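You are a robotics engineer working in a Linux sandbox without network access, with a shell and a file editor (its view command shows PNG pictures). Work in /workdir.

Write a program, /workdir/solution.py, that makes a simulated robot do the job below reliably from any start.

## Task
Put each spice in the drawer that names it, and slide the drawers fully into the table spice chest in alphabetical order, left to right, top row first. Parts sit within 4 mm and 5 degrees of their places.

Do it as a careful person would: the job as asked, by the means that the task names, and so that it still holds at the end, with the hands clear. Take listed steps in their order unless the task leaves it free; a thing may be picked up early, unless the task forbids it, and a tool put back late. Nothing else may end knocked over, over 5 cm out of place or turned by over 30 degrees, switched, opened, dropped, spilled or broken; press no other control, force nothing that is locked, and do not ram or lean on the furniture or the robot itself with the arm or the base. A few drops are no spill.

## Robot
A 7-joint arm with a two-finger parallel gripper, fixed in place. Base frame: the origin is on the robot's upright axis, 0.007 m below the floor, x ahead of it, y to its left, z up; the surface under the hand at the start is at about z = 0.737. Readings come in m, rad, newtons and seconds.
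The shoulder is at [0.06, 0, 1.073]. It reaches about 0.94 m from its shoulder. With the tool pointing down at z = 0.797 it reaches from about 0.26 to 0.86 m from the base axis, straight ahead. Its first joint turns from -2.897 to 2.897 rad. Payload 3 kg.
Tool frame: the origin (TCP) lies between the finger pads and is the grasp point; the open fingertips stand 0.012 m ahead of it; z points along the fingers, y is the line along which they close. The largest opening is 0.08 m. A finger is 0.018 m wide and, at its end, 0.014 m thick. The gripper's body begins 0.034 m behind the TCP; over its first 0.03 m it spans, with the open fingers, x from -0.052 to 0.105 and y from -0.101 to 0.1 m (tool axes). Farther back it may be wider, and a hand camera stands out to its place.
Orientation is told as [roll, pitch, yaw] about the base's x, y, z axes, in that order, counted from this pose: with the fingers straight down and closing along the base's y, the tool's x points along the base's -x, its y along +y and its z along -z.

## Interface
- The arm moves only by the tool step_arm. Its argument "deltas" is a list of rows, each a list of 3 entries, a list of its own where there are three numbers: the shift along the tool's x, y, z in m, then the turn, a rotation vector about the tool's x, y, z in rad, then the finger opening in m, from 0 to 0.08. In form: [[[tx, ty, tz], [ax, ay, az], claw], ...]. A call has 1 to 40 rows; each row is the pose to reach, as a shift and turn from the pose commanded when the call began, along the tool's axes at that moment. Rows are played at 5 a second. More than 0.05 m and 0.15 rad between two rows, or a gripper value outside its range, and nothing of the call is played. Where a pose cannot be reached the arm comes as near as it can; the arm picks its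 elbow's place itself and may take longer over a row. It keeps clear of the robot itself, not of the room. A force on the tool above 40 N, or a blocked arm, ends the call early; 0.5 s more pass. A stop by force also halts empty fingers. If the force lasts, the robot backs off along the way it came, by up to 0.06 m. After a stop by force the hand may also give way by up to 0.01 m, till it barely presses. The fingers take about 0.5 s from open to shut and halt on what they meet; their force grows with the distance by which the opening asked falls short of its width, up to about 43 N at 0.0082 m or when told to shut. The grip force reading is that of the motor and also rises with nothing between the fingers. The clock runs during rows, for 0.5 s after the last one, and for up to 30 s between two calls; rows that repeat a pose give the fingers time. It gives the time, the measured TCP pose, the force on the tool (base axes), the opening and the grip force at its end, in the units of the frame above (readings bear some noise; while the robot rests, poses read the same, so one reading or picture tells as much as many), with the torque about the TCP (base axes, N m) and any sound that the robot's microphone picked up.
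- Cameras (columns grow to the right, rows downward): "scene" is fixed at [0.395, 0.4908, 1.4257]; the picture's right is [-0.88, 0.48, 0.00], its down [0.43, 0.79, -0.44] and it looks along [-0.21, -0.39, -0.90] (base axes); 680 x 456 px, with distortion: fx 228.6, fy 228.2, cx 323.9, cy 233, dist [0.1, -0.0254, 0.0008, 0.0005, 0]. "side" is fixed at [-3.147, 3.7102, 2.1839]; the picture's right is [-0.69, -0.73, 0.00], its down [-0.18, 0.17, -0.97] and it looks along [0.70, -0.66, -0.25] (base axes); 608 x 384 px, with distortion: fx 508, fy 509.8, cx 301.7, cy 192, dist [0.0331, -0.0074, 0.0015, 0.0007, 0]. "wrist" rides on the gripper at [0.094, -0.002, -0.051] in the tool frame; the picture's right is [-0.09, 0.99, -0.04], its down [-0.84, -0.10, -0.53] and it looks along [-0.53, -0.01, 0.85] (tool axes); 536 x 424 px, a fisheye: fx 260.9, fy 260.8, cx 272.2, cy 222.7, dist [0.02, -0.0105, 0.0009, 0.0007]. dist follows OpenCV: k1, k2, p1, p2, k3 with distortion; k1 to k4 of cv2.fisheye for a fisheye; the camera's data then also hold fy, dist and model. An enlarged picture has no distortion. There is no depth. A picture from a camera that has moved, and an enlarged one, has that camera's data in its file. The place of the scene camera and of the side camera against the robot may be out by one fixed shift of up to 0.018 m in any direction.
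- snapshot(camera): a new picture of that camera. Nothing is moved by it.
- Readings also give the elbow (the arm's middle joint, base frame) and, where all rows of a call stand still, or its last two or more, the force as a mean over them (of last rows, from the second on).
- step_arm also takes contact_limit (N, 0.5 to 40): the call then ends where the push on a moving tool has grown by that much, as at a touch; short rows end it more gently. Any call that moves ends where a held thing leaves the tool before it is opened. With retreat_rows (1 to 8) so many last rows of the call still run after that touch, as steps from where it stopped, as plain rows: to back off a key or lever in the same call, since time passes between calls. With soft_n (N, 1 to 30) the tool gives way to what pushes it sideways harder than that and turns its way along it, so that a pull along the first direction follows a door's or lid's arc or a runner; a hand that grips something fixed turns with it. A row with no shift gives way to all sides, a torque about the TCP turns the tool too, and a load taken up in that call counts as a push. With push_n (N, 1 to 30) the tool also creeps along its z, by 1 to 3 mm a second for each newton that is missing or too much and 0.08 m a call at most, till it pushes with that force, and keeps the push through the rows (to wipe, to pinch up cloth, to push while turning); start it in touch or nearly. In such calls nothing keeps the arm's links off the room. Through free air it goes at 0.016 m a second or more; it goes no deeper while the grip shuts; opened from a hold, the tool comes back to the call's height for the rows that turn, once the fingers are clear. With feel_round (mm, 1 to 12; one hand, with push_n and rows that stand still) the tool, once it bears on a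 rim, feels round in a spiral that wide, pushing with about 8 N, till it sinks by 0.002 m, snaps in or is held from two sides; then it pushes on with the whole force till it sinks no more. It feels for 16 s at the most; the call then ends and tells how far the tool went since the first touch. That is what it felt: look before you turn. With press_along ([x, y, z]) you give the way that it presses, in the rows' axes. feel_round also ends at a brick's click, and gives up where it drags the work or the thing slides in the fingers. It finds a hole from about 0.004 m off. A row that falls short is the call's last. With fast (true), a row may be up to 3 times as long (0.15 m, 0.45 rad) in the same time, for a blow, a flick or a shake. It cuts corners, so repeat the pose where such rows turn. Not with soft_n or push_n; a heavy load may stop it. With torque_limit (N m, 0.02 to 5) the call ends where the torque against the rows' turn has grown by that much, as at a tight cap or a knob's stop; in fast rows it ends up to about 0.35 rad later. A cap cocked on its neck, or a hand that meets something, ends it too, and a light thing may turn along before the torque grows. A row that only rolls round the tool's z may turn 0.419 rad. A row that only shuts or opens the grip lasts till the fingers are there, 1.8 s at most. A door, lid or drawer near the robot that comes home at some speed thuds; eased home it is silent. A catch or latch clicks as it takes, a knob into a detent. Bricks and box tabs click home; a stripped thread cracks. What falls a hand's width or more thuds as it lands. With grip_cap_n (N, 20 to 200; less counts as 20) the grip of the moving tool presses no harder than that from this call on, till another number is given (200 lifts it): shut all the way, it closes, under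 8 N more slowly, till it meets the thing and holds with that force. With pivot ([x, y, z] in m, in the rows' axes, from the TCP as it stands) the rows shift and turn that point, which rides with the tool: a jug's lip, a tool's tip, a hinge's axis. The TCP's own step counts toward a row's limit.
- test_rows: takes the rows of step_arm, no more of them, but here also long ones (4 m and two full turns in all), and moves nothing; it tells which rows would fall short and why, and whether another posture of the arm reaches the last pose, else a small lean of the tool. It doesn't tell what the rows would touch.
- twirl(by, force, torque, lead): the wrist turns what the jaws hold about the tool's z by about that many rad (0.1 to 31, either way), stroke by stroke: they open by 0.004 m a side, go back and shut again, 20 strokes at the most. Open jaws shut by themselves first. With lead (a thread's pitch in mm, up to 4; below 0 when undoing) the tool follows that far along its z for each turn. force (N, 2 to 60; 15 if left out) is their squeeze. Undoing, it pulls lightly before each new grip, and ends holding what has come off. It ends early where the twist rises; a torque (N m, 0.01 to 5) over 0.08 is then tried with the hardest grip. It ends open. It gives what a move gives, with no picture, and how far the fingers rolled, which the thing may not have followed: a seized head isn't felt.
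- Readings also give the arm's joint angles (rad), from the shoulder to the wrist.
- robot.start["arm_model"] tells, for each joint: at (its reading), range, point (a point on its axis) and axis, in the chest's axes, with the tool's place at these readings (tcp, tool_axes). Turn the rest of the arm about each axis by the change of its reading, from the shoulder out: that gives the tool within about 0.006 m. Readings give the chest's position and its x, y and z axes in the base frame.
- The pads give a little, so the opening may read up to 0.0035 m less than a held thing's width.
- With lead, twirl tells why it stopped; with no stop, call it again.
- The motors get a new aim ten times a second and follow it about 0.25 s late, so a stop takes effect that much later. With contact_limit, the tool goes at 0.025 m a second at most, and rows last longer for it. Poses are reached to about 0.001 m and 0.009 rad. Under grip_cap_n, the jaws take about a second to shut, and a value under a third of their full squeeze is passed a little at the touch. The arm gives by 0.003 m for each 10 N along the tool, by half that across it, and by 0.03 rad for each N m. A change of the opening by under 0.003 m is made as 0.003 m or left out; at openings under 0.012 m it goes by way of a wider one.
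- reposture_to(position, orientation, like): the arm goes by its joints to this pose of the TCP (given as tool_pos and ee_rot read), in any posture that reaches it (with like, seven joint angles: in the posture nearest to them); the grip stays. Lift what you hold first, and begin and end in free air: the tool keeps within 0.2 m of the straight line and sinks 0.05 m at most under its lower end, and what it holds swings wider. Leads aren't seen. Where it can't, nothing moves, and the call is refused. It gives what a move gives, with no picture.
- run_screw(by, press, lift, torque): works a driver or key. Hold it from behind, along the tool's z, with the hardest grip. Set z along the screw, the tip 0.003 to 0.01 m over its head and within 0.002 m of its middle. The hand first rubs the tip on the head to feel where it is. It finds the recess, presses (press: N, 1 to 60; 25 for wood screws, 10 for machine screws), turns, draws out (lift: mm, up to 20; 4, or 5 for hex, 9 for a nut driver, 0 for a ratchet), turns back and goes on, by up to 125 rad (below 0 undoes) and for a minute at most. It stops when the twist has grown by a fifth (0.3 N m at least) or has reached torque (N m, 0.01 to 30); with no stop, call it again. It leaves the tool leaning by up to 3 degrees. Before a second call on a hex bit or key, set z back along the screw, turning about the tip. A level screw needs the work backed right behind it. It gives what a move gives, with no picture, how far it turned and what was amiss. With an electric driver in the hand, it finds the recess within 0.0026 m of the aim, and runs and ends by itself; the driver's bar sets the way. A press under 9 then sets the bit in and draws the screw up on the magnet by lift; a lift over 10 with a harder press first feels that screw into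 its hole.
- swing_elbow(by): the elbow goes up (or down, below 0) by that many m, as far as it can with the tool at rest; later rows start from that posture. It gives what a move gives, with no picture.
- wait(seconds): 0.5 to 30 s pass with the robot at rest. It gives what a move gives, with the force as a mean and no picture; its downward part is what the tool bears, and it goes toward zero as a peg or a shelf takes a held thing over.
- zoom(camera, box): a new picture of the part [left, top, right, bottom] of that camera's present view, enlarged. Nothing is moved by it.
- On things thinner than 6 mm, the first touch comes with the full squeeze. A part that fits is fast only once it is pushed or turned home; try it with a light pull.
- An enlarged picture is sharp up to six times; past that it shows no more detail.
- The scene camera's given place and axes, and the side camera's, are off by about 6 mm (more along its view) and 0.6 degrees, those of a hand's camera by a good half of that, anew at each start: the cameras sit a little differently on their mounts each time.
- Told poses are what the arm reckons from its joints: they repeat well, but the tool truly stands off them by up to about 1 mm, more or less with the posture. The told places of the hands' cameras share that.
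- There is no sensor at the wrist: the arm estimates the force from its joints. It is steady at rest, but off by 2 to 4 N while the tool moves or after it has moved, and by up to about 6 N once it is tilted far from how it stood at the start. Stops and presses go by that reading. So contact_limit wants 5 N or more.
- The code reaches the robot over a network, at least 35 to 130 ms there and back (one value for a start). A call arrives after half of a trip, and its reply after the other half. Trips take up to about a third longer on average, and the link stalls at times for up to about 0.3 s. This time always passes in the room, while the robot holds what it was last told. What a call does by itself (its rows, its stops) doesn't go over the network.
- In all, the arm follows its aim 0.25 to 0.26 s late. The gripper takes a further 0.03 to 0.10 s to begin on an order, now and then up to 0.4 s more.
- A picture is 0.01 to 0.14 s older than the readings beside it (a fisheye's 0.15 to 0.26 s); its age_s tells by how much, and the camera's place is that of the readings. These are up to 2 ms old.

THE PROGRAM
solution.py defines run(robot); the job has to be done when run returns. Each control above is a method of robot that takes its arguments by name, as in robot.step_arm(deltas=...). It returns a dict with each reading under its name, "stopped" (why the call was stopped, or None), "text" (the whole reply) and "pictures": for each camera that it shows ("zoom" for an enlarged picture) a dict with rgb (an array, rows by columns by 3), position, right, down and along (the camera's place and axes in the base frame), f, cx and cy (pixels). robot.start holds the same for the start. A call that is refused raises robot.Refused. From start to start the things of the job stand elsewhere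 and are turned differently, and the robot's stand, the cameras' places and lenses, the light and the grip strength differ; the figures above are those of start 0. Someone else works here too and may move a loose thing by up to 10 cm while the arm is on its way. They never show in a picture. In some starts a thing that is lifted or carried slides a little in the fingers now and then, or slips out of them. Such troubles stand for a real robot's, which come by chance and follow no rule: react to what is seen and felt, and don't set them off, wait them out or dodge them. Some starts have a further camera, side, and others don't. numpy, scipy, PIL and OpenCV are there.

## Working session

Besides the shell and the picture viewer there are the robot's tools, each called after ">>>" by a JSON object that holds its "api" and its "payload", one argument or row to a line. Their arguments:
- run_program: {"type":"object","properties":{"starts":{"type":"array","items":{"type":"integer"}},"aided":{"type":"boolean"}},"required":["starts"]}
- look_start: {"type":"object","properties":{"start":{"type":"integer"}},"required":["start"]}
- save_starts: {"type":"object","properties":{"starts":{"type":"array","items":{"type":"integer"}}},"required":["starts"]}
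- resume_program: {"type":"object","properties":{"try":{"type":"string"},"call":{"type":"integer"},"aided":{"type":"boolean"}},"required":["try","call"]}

Start 0 reads:
time: 0.0
tool_pos: [0.1657, 0.3761, 1.0911]
ee_rot: [0.0, 0.0, 0.0]
contact_force: [0.0, 0.0, 0.0]
torque: [0.0, 0.0, 0.0]
opening: 0.0801
gripper_force: 0.1
joint angles: [1.276, -0.501, 0.019, 2.519, 0.01, 1.124, 1.288]
elbow: [0.035, -0.0748, 1.3901]
chest position: [-0.0001, 0.0003, 1.0729]
chest axes: [[1.0, -0.0002, 0.0], [0.0002, 1.0, 0.0], [0.0, 0.0, 1.0]]
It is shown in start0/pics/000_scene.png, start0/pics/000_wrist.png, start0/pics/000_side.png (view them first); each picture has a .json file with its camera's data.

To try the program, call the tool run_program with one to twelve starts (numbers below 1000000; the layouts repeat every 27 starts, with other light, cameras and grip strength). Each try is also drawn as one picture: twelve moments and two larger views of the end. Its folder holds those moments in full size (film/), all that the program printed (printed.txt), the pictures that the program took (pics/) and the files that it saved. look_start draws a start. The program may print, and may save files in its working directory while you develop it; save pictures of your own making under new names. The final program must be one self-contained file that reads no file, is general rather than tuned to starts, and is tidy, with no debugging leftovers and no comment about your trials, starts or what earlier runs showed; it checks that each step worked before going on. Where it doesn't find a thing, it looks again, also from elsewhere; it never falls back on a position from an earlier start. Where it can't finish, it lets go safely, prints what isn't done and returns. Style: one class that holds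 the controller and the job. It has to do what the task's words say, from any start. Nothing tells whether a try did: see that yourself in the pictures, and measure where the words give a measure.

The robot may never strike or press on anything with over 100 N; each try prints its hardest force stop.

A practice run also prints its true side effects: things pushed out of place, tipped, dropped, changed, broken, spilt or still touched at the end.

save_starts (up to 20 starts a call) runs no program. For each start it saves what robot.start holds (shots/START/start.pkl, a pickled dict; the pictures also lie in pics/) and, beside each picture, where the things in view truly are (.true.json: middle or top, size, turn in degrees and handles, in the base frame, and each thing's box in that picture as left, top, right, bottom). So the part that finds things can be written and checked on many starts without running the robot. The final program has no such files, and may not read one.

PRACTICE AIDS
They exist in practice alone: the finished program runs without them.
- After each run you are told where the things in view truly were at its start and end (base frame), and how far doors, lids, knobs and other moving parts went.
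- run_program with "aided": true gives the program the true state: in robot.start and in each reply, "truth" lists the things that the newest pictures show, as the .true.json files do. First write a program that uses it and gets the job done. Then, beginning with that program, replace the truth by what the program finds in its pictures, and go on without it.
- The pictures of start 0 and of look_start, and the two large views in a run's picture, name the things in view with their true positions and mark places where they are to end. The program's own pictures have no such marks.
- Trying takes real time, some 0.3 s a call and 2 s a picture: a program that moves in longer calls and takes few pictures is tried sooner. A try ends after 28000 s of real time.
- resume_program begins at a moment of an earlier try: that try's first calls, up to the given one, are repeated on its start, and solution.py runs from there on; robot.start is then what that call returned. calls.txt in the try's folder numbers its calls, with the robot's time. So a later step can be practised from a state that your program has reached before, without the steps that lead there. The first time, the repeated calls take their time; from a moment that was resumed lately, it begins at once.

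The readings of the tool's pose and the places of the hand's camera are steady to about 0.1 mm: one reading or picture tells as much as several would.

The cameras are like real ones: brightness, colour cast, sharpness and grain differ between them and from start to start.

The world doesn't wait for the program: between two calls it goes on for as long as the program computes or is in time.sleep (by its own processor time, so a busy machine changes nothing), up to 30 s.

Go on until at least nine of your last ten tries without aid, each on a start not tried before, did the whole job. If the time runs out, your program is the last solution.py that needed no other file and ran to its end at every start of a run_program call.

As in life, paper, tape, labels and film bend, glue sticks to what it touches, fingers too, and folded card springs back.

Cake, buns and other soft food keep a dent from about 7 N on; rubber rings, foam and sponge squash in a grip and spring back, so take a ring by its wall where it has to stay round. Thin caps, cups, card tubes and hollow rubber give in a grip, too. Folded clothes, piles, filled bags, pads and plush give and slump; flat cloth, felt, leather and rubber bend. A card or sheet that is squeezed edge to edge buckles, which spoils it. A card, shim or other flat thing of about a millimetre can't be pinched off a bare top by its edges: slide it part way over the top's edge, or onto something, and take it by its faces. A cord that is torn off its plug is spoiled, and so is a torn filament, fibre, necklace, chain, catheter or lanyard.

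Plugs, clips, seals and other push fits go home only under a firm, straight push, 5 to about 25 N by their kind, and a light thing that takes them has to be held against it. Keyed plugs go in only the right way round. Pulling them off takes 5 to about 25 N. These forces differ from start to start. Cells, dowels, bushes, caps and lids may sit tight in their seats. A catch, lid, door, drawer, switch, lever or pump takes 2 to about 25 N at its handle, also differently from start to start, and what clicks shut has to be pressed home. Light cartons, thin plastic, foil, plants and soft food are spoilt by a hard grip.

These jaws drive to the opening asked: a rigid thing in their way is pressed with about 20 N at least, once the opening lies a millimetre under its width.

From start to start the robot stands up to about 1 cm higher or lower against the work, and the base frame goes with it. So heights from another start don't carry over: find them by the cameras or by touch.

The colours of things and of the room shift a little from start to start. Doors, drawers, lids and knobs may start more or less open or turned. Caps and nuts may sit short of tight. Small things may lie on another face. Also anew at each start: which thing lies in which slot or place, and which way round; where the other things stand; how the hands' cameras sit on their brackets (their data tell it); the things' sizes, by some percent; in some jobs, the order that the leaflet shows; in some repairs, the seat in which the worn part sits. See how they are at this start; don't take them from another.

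```bash
cd /workdir; ls -laR . | head -50; for f in start0/pics/*.json; do echo $f; cat $f; echo; done; nproc; free -g; python3 -c "import cv2, scipy, numpy, PIL; print(cv2.__version__, scipy.__version__, numpy.__version__, PIL.__version__)"; python3 --version; pip list 2>/dev/null
```

```text
.:
total 16
drwxr-xr-x  4 agent agent 4096 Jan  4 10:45 .
drwxr-xr-x 22 root  root  4096 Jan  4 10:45 ..
drwxr-xr-x  2 agent agent 4096 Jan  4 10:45 pics
drwxr-xr-x  3 agent agent 4096 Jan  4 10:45 start0

./pics:
total 8
drwxr-xr-x 2 agent agent 4096 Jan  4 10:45 .
drwxr-xr-x 4 agent agent 4096 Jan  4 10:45 ..

./start0:
total 12
drwxr-xr-x 3 agent agent 4096 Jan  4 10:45 .
drwxr-xr-x 4 agent agent 4096 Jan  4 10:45 ..
drwxr-xr-x 2 agent agent 4096 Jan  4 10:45 pics

./start0/pics:
total 1112
drwxr-xr-x 2 agent agent   4096 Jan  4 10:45 .
drwxr-xr-x 3 agent agent   4096 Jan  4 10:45 ..
-rw-r--r-- 1 agent agent    270 Jan  1  1970 000_scene.json
-rw-r--r-- 1 agent agent 387032 Jan  1  1970 000_scene.png
-rw-r--r-- 1 agent agent    275 Jan  1  1970 000_side.json
-rw-r--r-- 1 agent agent 376240 Jan  1  1970 000_side.png
-rw-r--r-- 1 agent agent    272 Jan  1  1970 000_wrist.json
-rw-r--r-- 1 agent agent 351463 Jan  1  1970 000_wrist.png
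start0/pics/000_scene.json
{"position": [0.395, 0.4908, 1.4257], "right": [-0.8792, 0.4765, 0.0], "down": [0.4277, 0.789, -0.441], "along": [-0.2102, -0.3877, -0.8975], "f": 228.6, "cx": 323.9, "cy": 233.0, "fy": 228.2, "dist": [0.1, -0.0254, 0.0008, 0.0005, 0], "model": "radial", "age_s": 0.064}
start0/pics/000_side.json
{"position": [-3.147, 3.7102, 2.1839], "right": [-0.6859, -0.7277, 0.0], "down": [-0.1802, 0.1699, -0.9688], "along": [0.705, -0.6645, -0.2477], "f": 508.0, "cx": 301.7, "cy": 192.0, "fy": 509.8, "dist": [0.0331, -0.0074, 0.0015, 0.0007, 0], "model": "radial", "age_s": 0.09}
start0/pics/000_wrist.json
{"position": [0.0707, 0.3739, 1.1423], "right": [0.0922, 0.995, 0.0386], "down": [0.8411, -0.0986, 0.5317], "along": [0.5328, -0.0165, -0.8461], "f": 260.9, "cx": 272.2, "cy": 222.7, "fy": 260.8, "dist": [0.02, -0.0105, 0.0009, 0.0007], "model": "fisheye", "age_s": 0.214}
2
               total        used        free      shared  buff/cache   available
Mem:               3           0           3           0           0           3
Swap:              0           0           0
4.12.0 1.16.1 2.3.5 12.3.0
Python 3.13.15
```

View /workdir/start0/pics/000_scene.png

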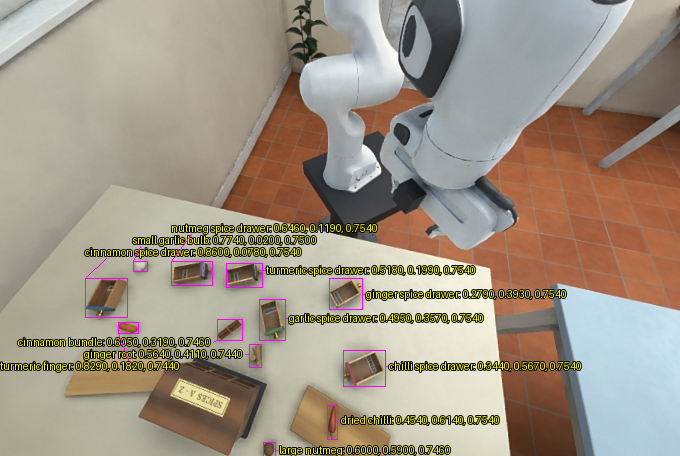

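View /workdir/start0/pics/000_wrist.png

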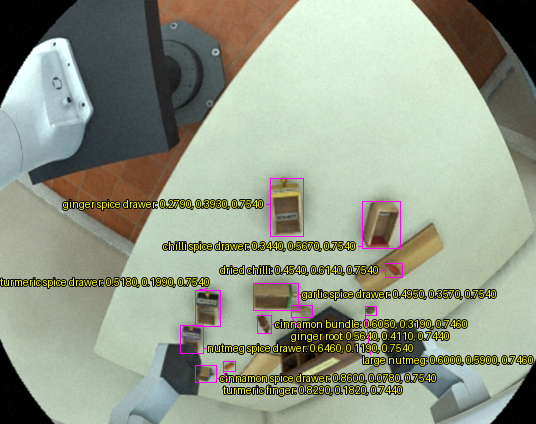

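View /workdir/start0/pics/000_side.png

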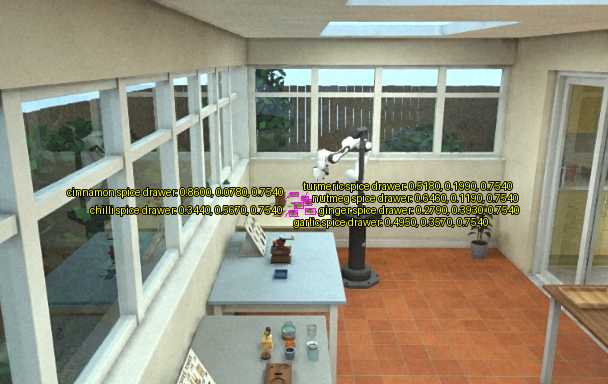

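>>> {"api": "save_starts", "payload": {
  "starts": [0,1,2,3,4,5,6,7,8,9,10,11,12,13,14,15,16,17,18,19]
}}

```text
shots/0: start.pkl, pics/000_scene.true.json, pics/000_wrist.true.json, pics/000_side.true.json
shots/1: start.pkl, pics/000_scene.true.json, pics/000_wrist.true.json, pics/000_side.true.json
shots/2: start.pkl, pics/000_scene.true.json, pics/000_wrist.true.json, pics/000_side.true.json
shots/3: start.pkl, pics/000_scene.true.json, pics/000_wrist.true.json
shots/4: start.pkl, pics/000_scene.true.json, pics/000_wrist.true.json, pics/000_side.true.json
shots/5: start.pkl, pics/000_scene.true.json, pics/000_wrist.true.json, pics/000_side.true.json
shots/6: start.pkl, pics/000_scene.true.json, pics/000_wrist.true.json
shots/7: start.pkl, pics/000_scene.true.json, pics/000_wrist.true.json
shots/8: start.pkl, pics/000_scene.true.json, pics/000_wrist.true.json
shots/9: start.pkl, pics/000_scene.true.json, pics/000_wrist.true.json
shots/10: start.pkl, pics/000_scene.true.json, pics/000_wrist.true.json
shots/11: start.pkl, pics/000_scene.true.json, pics/000_wrist.true.json, pics/000_side.true.json
shots/12: start.pkl, pics/000_scene.true.json, pics/000_wrist.true.json, pics/000_side.true.json
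shots/13: start.pkl, pics/000_scene.true.json, pics/000_wrist.true.json, pics/000_side.true.json
shots/14: start.pkl, pics/000_scene.true.json, pics/000_wrist.true.json, pics/000_side.true.json
shots/15: start.pkl, pics/000_scene.true.json, pics/000_wrist.true.json, pics/000_side.true.json
shots/16: start.pkl, pics/000_scene.true.json, pics/000_wrist.true.json
shots/17: start.pkl, pics/000_scene.true.json, pics/000_wrist.true.json
shots/18: start.pkl, pics/000_scene.true.json, pics/000_wrist.true.json
shots/19: start.pkl, pics/000_scene.true.json, pics/000_wrist.true.json, pics/000_side.true.json
```

>>> {"api": "look_start", "payload": {
  "start": 1
}}

```text
time: 0.0
tool_pos: [0.4399, 0.2051, 1.0708]
ee_rot: [0.0, 0.0, -0.002]
contact_force: [0.0, 0.0, 0.0]
torque: [0.0, 0.0, 0.0]
opening: 0.08
gripper_force: 0.0
joint angles: [0.464, -0.349, 0.03, 2.442, 0.01, 1.047, 0.489]
elbow: [0.0321, -0.0111, 1.3979]
chest position: [-0.0, 0.0001, 1.0729]
chest axes: [[1.0, -0.0003, 0.0], [0.0003, 1.0, 0.0], [0.0, 0.0, 1.0]]
pictures: runs/002_start1/pics/000_scene.png, runs/002_start1/pics/000_wrist.png, runs/002_start1/pics/000_side.png
```

>>> {"api": "save_starts", "payload": {
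  "starts": [20,21,22,23,24,25,26,27,28,29,30,31,32,33,34,35,36,37,38,39]
}}

```text
shots/20: start.pkl, pics/000_scene.true.json, pics/000_wrist.true.json
shots/21: start.pkl, pics/000_scene.true.json, pics/000_wrist.true.json, pics/000_side.true.json
shots/22: start.pkl, pics/000_scene.true.json, pics/000_wrist.true.json
shots/23: start.pkl, pics/000_scene.true.json, pics/000_wrist.true.json
shots/24: start.pkl, pics/000_scene.true.json, pics/000_wrist.true.json, pics/000_side.true.json
shots/25: start.pkl, pics/000_scene.true.json, pics/000_wrist.true.json, pics/000_side.true.json
shots/26: start.pkl, pics/000_scene.true.json, pics/000_wrist.true.json, pics/000_side.true.json
shots/27: start.pkl, pics/000_scene.true.json, pics/000_wrist.true.json
shots/28: start.pkl, pics/000_scene.true.json, pics/000_wrist.true.json, pics/000_side.true.json
shots/29: start.pkl, pics/000_scene.true.json, pics/000_wrist.true.json, pics/000_side.true.json
shots/30: start.pkl, pics/000_scene.true.json, pics/000_wrist.true.json
shots/31: start.pkl, pics/000_scene.true.json, pics/000_wrist.true.json, pics/000_side.true.json
shots/32: start.pkl, pics/000_scene.true.json, pics/000_wrist.true.json, pics/000_side.true.json
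shots/33: start.pkl, pics/000_scene.true.json, pics/000_wrist.true.json
shots/34: start.pkl, pics/000_scene.true.json, pics/000_wrist.true.json
shots/35: start.pkl, pics/000_scene.true.json, pics/000_wrist.true.json, pics/000_side.true.json
shots/36: start.pkl, pics/000_scene.true.json, pics/000_wrist.true.json, pics/000_side.true.json
shots/37: start.pkl, pics/000_scene.true.json, pics/000_wrist.true.json, pics/000_side.true.json
shots/38: start.pkl, pics/000_scene.true.json, pics/000_wrist.true.json, pics/000_side.true.json
shots/39: start.pkl, pics/000_scene.true.json, pics/000_wrist.true.json, pics/000_side.true.json
```

```bash
cd /workdir; ls -R shots/0; cat shots/0/pics/000_scene.true.json; echo; cat shots/1/pics/000_scene.true.json; python3 -c "
import pickle
d=pickle.load(open('shots/0/start.pkl','rb'))
for k,v in d.items():
    if k=='pictures':
        for c,p in v.items(): print(c,{a:(b if a!='rgb' else b.shape) for a,b in p.items()})
    else: print(k,':',v)
"; which gcc g++ cc clang; python3 -c "import torch"; python3 -c "import sklearn"; python3 -c "import numba";python3 -c "import matplotlib"; ls $(python3 -c "import numpy,os;print(os.path.dirname(os.path.dirname(numpy.__file__)))"); lscpu | head -40
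```

```text
shots/0:
pics
start.pkl

shots/0/pics:
000_scene.json
000_scene.png
000_scene.true.json
000_side.json
000_side.png
000_side.true.json
000_wrist.json
000_wrist.png
000_wrist.true.json
{"time_s": 0.0, "things": [{"name": "chilli spice drawer", "centre": [0.344, 0.567, 0.754], "size": [0.048, 0.096, 0.034], "yaw": 82.0, "tilt": 0, "foot_top_z": [0.737, 0.771], "box": [343, 350, 385, 386]}, {"name": "dried chilli", "centre": [0.454, 0.614, 0.754], "size": [0.016, 0.048, 0.016], "yaw": 141.0, "tilt": 9, "foot_top_z": [0.742, 0.766], "box": [327, 405, 337, 439]}, {"name": "cinnamon spice drawer", "centre": [0.86, 0.078, 0.754], "size": [0.048, 0.096, 0.034], "yaw": 148.0, "tilt": 0, "foot_top_z": [0.737, 0.771], "box": [85, 278, 127, 317]}, {"name": "cinnamon bundle", "centre": [0.605, 0.319, 0.746], "size": [0.021, 0.057, 0.019], "yaw": -80.0, "tilt": 0, "foot_top_z": [0.737, 0.756], "box": [217, 319, 242, 340]}, {"name": "garlic spice drawer", "centre": [0.495, 0.357, 0.754], "size": [0.048, 0.096, 0.034], "yaw": 170.0, "tilt": 0, "foot_top_z": [0.737, 0.771], "box": [259, 299, 285, 340]}, {"name": "small garlic bulb", "centre": [0.774, 0.02, 0.75], "size": [0.031, 0.031, 0.026], "yaw": -132.0, "tilt": 0, "foot_top_z": [0.737, 0.762], "box": [133, 261, 147, 271]}, {"name": "ginger spice drawer", "centre": [0.279, 0.393, 0.754], "size": [0.048, 0.096, 0.034], "yaw": -90.0, "tilt": 0, "foot_top_z": [0.737, 0.771], "box": [329, 278, 362, 309]}, {"name": "ginger root", "centre": [0.564, 0.411, 0.744], "size": [0.025, 0.048, 0.015], "yaw": -27.0, "tilt": 0, "foot_top_z": [0.737, 0.752], "box": [249, 344, 261, 367]}, {"name": "nutmeg spice drawer", "centre": [0.646, 0.119, 0.754], "size": [0.048, 0.096, 0.034], "yaw": -107.0, "tilt": 0, "foot_top_z": [0.737, 0.771], "box":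 [171, 261, 212, 285]}, {"name": "large nutmeg", "centre": [0.6, 0.59, 0.746], "size": [0.019, 0.027, 0.019], "yaw": -153.0, "tilt": 0, "foot_top_z": [0.737, 0.756], "box": [263, 442, 275, 457]}, {"name": "turmeric spice drawer", "centre": [0.518, 0.199, 0.754], "size": [0.048, 0.096, 0.034], "yaw": -105.0, "tilt": 0, "foot_top_z": [0.737, 0.771], "box": [226, 263, 262, 287]}, {"name": "turmeric finger", "centre": [0.829, 0.182, 0.744], "size": [0.015, 0.05, 0.015], "yaw": -138.0, "tilt": 0, "foot_top_z": [0.737, 0.752], "box": [118, 322, 138, 333]}]}
{"time_s": 0.0, "things": [{"name": "chilli spice drawer", "centre": [0.544, -0.129, 0.751], "size": [0.047, 0.094, 0.034], "yaw": 54.0, "tilt": 0, "foot_top_z": [0.734, 0.768], "box": [378, 191, 399, 214]}, {"name": "dried chilli", "centre": [0.751, 0.559, 0.751], "size": [0.016, 0.047, 0.016], "yaw": -7.0, "tilt": 9, "foot_top_z": [0.739, 0.762], "box": [106, 264, 132, 278]}, {"name": "cinnamon spice drawer", "centre": [0.476, 0.702, 0.751], "size": [0.047, 0.094, 0.034], "yaw": 136.0, "tilt": 0, "foot_top_z": [0.734, 0.768], "box": [3, 404, 92, 454]}, {"name": "cinnamon bundle", "centre": [0.798, 0.192, 0.754], "size": [0.021, 0.056, 0.019], "yaw": 70.0, "tilt": 0, "foot_top_z": [0.744, 0.763], "box": [251, 196, 259, 210]}, {"name": "garlic spice drawer", "centre": [0.524, 0.263, 0.751], "size": [0.047, 0.094, 0.034], "yaw": 144.0, "tilt": 0, "foot_top_z": [0.734, 0.768], "box": [263, 253, 304, 278]}, {"name": "small garlic bulb", "centre": [0.687, -0.074, 0.747], "size": [0.031, 0.031, 0.025], "yaw": -45.0, "tilt": 0, "foot_top_z": [0.734, 0.759], "box": [339, 186, 348, 194]}, {"name": "ginger spice drawer", "centre": [0.399, 0.493, 0.751], "size": [0.047, 0.094, 0.034], "yaw": 59.0, "tilt": 0, "foot_top_z": [0.734, 0.768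], "box": [185, 345, 227, 408]}, {"name": "ginger root", "centre": [0.64, 0.604, 0.752], "size": [0.024, 0.048, 0.015], "yaw": 61.0, "tilt": 0, "foot_top_z": [0.744, 0.759], "box": [91, 306, 113, 326]}, {"name": "nutmeg spice drawer", "centre": [0.547, 0.503, 0.751], "size": [0.047, 0.094, 0.034], "yaw": 27.0, "tilt": 0, "foot_top_z": [0.734, 0.768], "box": [141, 296, 197, 347]}, {"name": "large nutmeg", "centre": [0.566, 0.382, 0.744], "size": [0.019, 0.026, 0.019], "yaw": 48.0, "tilt": 0, "foot_top_z": [0.734, 0.753], "box": [223, 277, 233, 288]}, {"name": "turmeric spice drawer", "centre": [0.5, 0.034, 0.751], "size": [0.047, 0.094, 0.034], "yaw": 180.0, "tilt": 0, "foot_top_z": [0.734, 0.768], "box": [345, 215, 377, 244]}, {"name": "turmeric finger", "centre": [0.641, 0.084, 0.742], "size": [0.014, 0.049, 0.014], "yaw": 159.0, "tilt": 0, "foot_top_z": [0.734, 0.749], "box": [306, 213, 322, 220]}, {"name": "table spice chest", "centre": [0.72, 0.334, 0.794], "size": [0.19, 0.097, 0.119], "yaw": -135.0, "tilt": 0, "foot_top_z": [0.734, 0.854], "box": [161, 193, 261, 255]}]}stopped : None
text : time: 0.0
tool_pos: [0.1657, 0.3761, 1.0911]
ee_rot: [0.0, 0.0, 0.0]
contact_force: [0.0, 0.0, 0.0]
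torque: [0.0, 0.0, 0.0]
opening: 0.0801
gripper_force: 0.1
joint angles: [1.276, -0.501, 0.019, 2.519, 0.01, 1.124, 1.288]
elbow: [0.035, -0.0748, 1.3901]
chest position: [-0.0001, 0.0003, 1.0729]
chest axes: [[1.0, -0.0002, 0.0], [0.0002, 1.0, 0.0], [0.0, 0.0, 1.0]]
time : 0.0
tool_pos : [0.1657, 0.3761, 1.0911]
ee_rot : [0.0, 0.0, 0.0]
contact_force : [0.0, 0.0, 0.0]
torque : [0.0, 0.0, 0.0]
opening : 0.0801
gripper_force : 0.1
joint angles : [1.276, -0.501, 0.019, 2.519, 0.01, 1.124, 1.288]
elbow : [0.035, -0.0748, 1.3901]
chest position : [-0.0001, 0.0003, 1.0729]
chest axes : [[1.0, -0.0002, 0.0], [0.0002, 1.0, 0.0], [0.0, 0.0, 1.0]]
scene {'position': array([0.395 , 0.4908, 1.4257]), 'right': array([-0.8792,  0.4765,  0.    ]), 'down': array([ 0.4277,  0.789 , -0.441 ]), 'along': array([-0.2102, -0.3877, -0.8975]), 'f': 228.6, 'cx': 323.9, 'cy': 233.0, 'fy': 228.2, 'dist': array([ 0.1   , -0.0254,  0.0008,  0.0005,  0.    ]), 'model': 'radial', 'age_s': 0.064, 'rgb': (456, 680, 3)}
wrist {'position': array([0.0707, 0.3739, 1.1423]), 'right': array([0.0922, 0.995 , 0.0386]), 'down': array([ 0.8411, -0.0986,  0.5317]), 'along': array([ 0.5328, -0.0165, -0.8461]), 'f': 260.9, 'cx': 272.2, 'cy': 222.7, 'fy': 260.8, 'dist': array([ 0.02  , -0.0105,  0.0009,  0.0007]), 'model': 'fisheye', 'age_s': 0.214, 'rgb': (424, 536, 3)}
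side {'position': array([-3.147 ,  3.7102,  2.1839]), 'right': array([-0.6859, -0.7277,  0.    ]), 'down': array([-0.1802,  0.1699, -0.9688]), 'along': array([ 0.705 , -0.6645, -0.2477]), 'f': 508.0, 'cx': 301.7, 'cy': 192.0, 'fy': 509.8, 'dist': array([ 0.0331, -0.0074,  0.0015,  0.0007,  0.    ]), 'model': 'radial', 'age_s': 0.09, 'rgb': (384, 608, 3)}
arm_model : {'at': [1.27549, -0.50073, 0.0199, 2.51903, 0.01065, 1.12312, 1.28823], 'range': [[-2.86234, 2.86234], [-1.72788, 1.72788], [-2.86234, 2.86234], [0.10472, 3.03687], [-2.86234, 2.86234], [-0.57596, 3.12414], [-3.64774, 2.07694]], 'point': [[0.06, 0.0, 0.0], [0.06, 0.0, 0.0], [0.0158, -0.1451, 0.2772], [0.0353, -0.0754, 0.3168], [0.141, 0.2915, 0.225], [0.141, 0.2915, 0.225], [0.1655, 0.3761, 0.118]], 'axis': [[0.0, 0.0, 1.0], [-0.9567, 0.2911, 0.0], [-0.1397, -0.4593, 0.8772], [-0.9616, 0.2744, -0.0095], [0.2513, 0.8658, -0.4327], [-0.9604, 0.2788, 0.0001], [0.0, 0.0001, -1.0]], 'slides': [False, False, False, False, False, False, False], 'tcp': [0.1655, 0.3761, 0.018], 'tool_axes': [[-1.0, 0.0, 0.0], [0.0, 1.0, 0.0001], [0.0, 0.0001, -1.0]]}
OpenGL
PIL
__pycache__
absl
absl_py-2.2.2.dist-info
etils
etils-1.12.0.dist-info
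fsspec
fsspec-2024.12.0.dist-info
glfw
glfw-2.10.0.dist-info
importlib_resources
importlib_resources-6.4.4.dist-info
mujoco
mujoco-3.10.0.dist-info
mujoco.libs
numpy
numpy-2.3.5.dist-info
numpy.libs
pillow-12.3.0.dist-info
pillow.libs
pyopengl-3.1.10.dist-info
scipy
scipy-1.16.1.dist-info
scipy.libs
typing_extensions-4.15.0.dist-info
typing_extensions.py
zipp
zipp-3.21.0.dist-infowhich: no gcc in (/usr/local/sbin:/usr/local/bin:/usr/sbin:/usr/bin:/sbin:/bin)
which: no g++ in (/usr/local/sbin:/usr/local/bin:/usr/sbin:/usr/bin:/sbin:/bin)
which: no cc in (/usr/local/sbin:/usr/local/bin:/usr/sbin:/usr/bin:/sbin:/bin)
which: no clang in (/usr/local/sbin:/usr/local/bin:/usr/sbin:/usr/bin:/sbin:/bin)
Traceback (most recent call last):
  File "<string>", line 1, in <module>
    import torch
ModuleNotFoundError: No module named 'torch'
Traceback (most recent call last):
  File "<string>", line 1, in <module>
    import sklearn
ModuleNotFoundError: No module named 'sklearn'
Traceback (most recent call last):
  File "<string>", line 1, in <module>
    import numba
ModuleNotFoundError: No module named 'numba'
Traceback (most recent call last):
  File "<string>", line 1, in <module>
    import matplotlib
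ModuleNotFoundError: No module named 'matplotlib'
bash: lscpu: command not found
```

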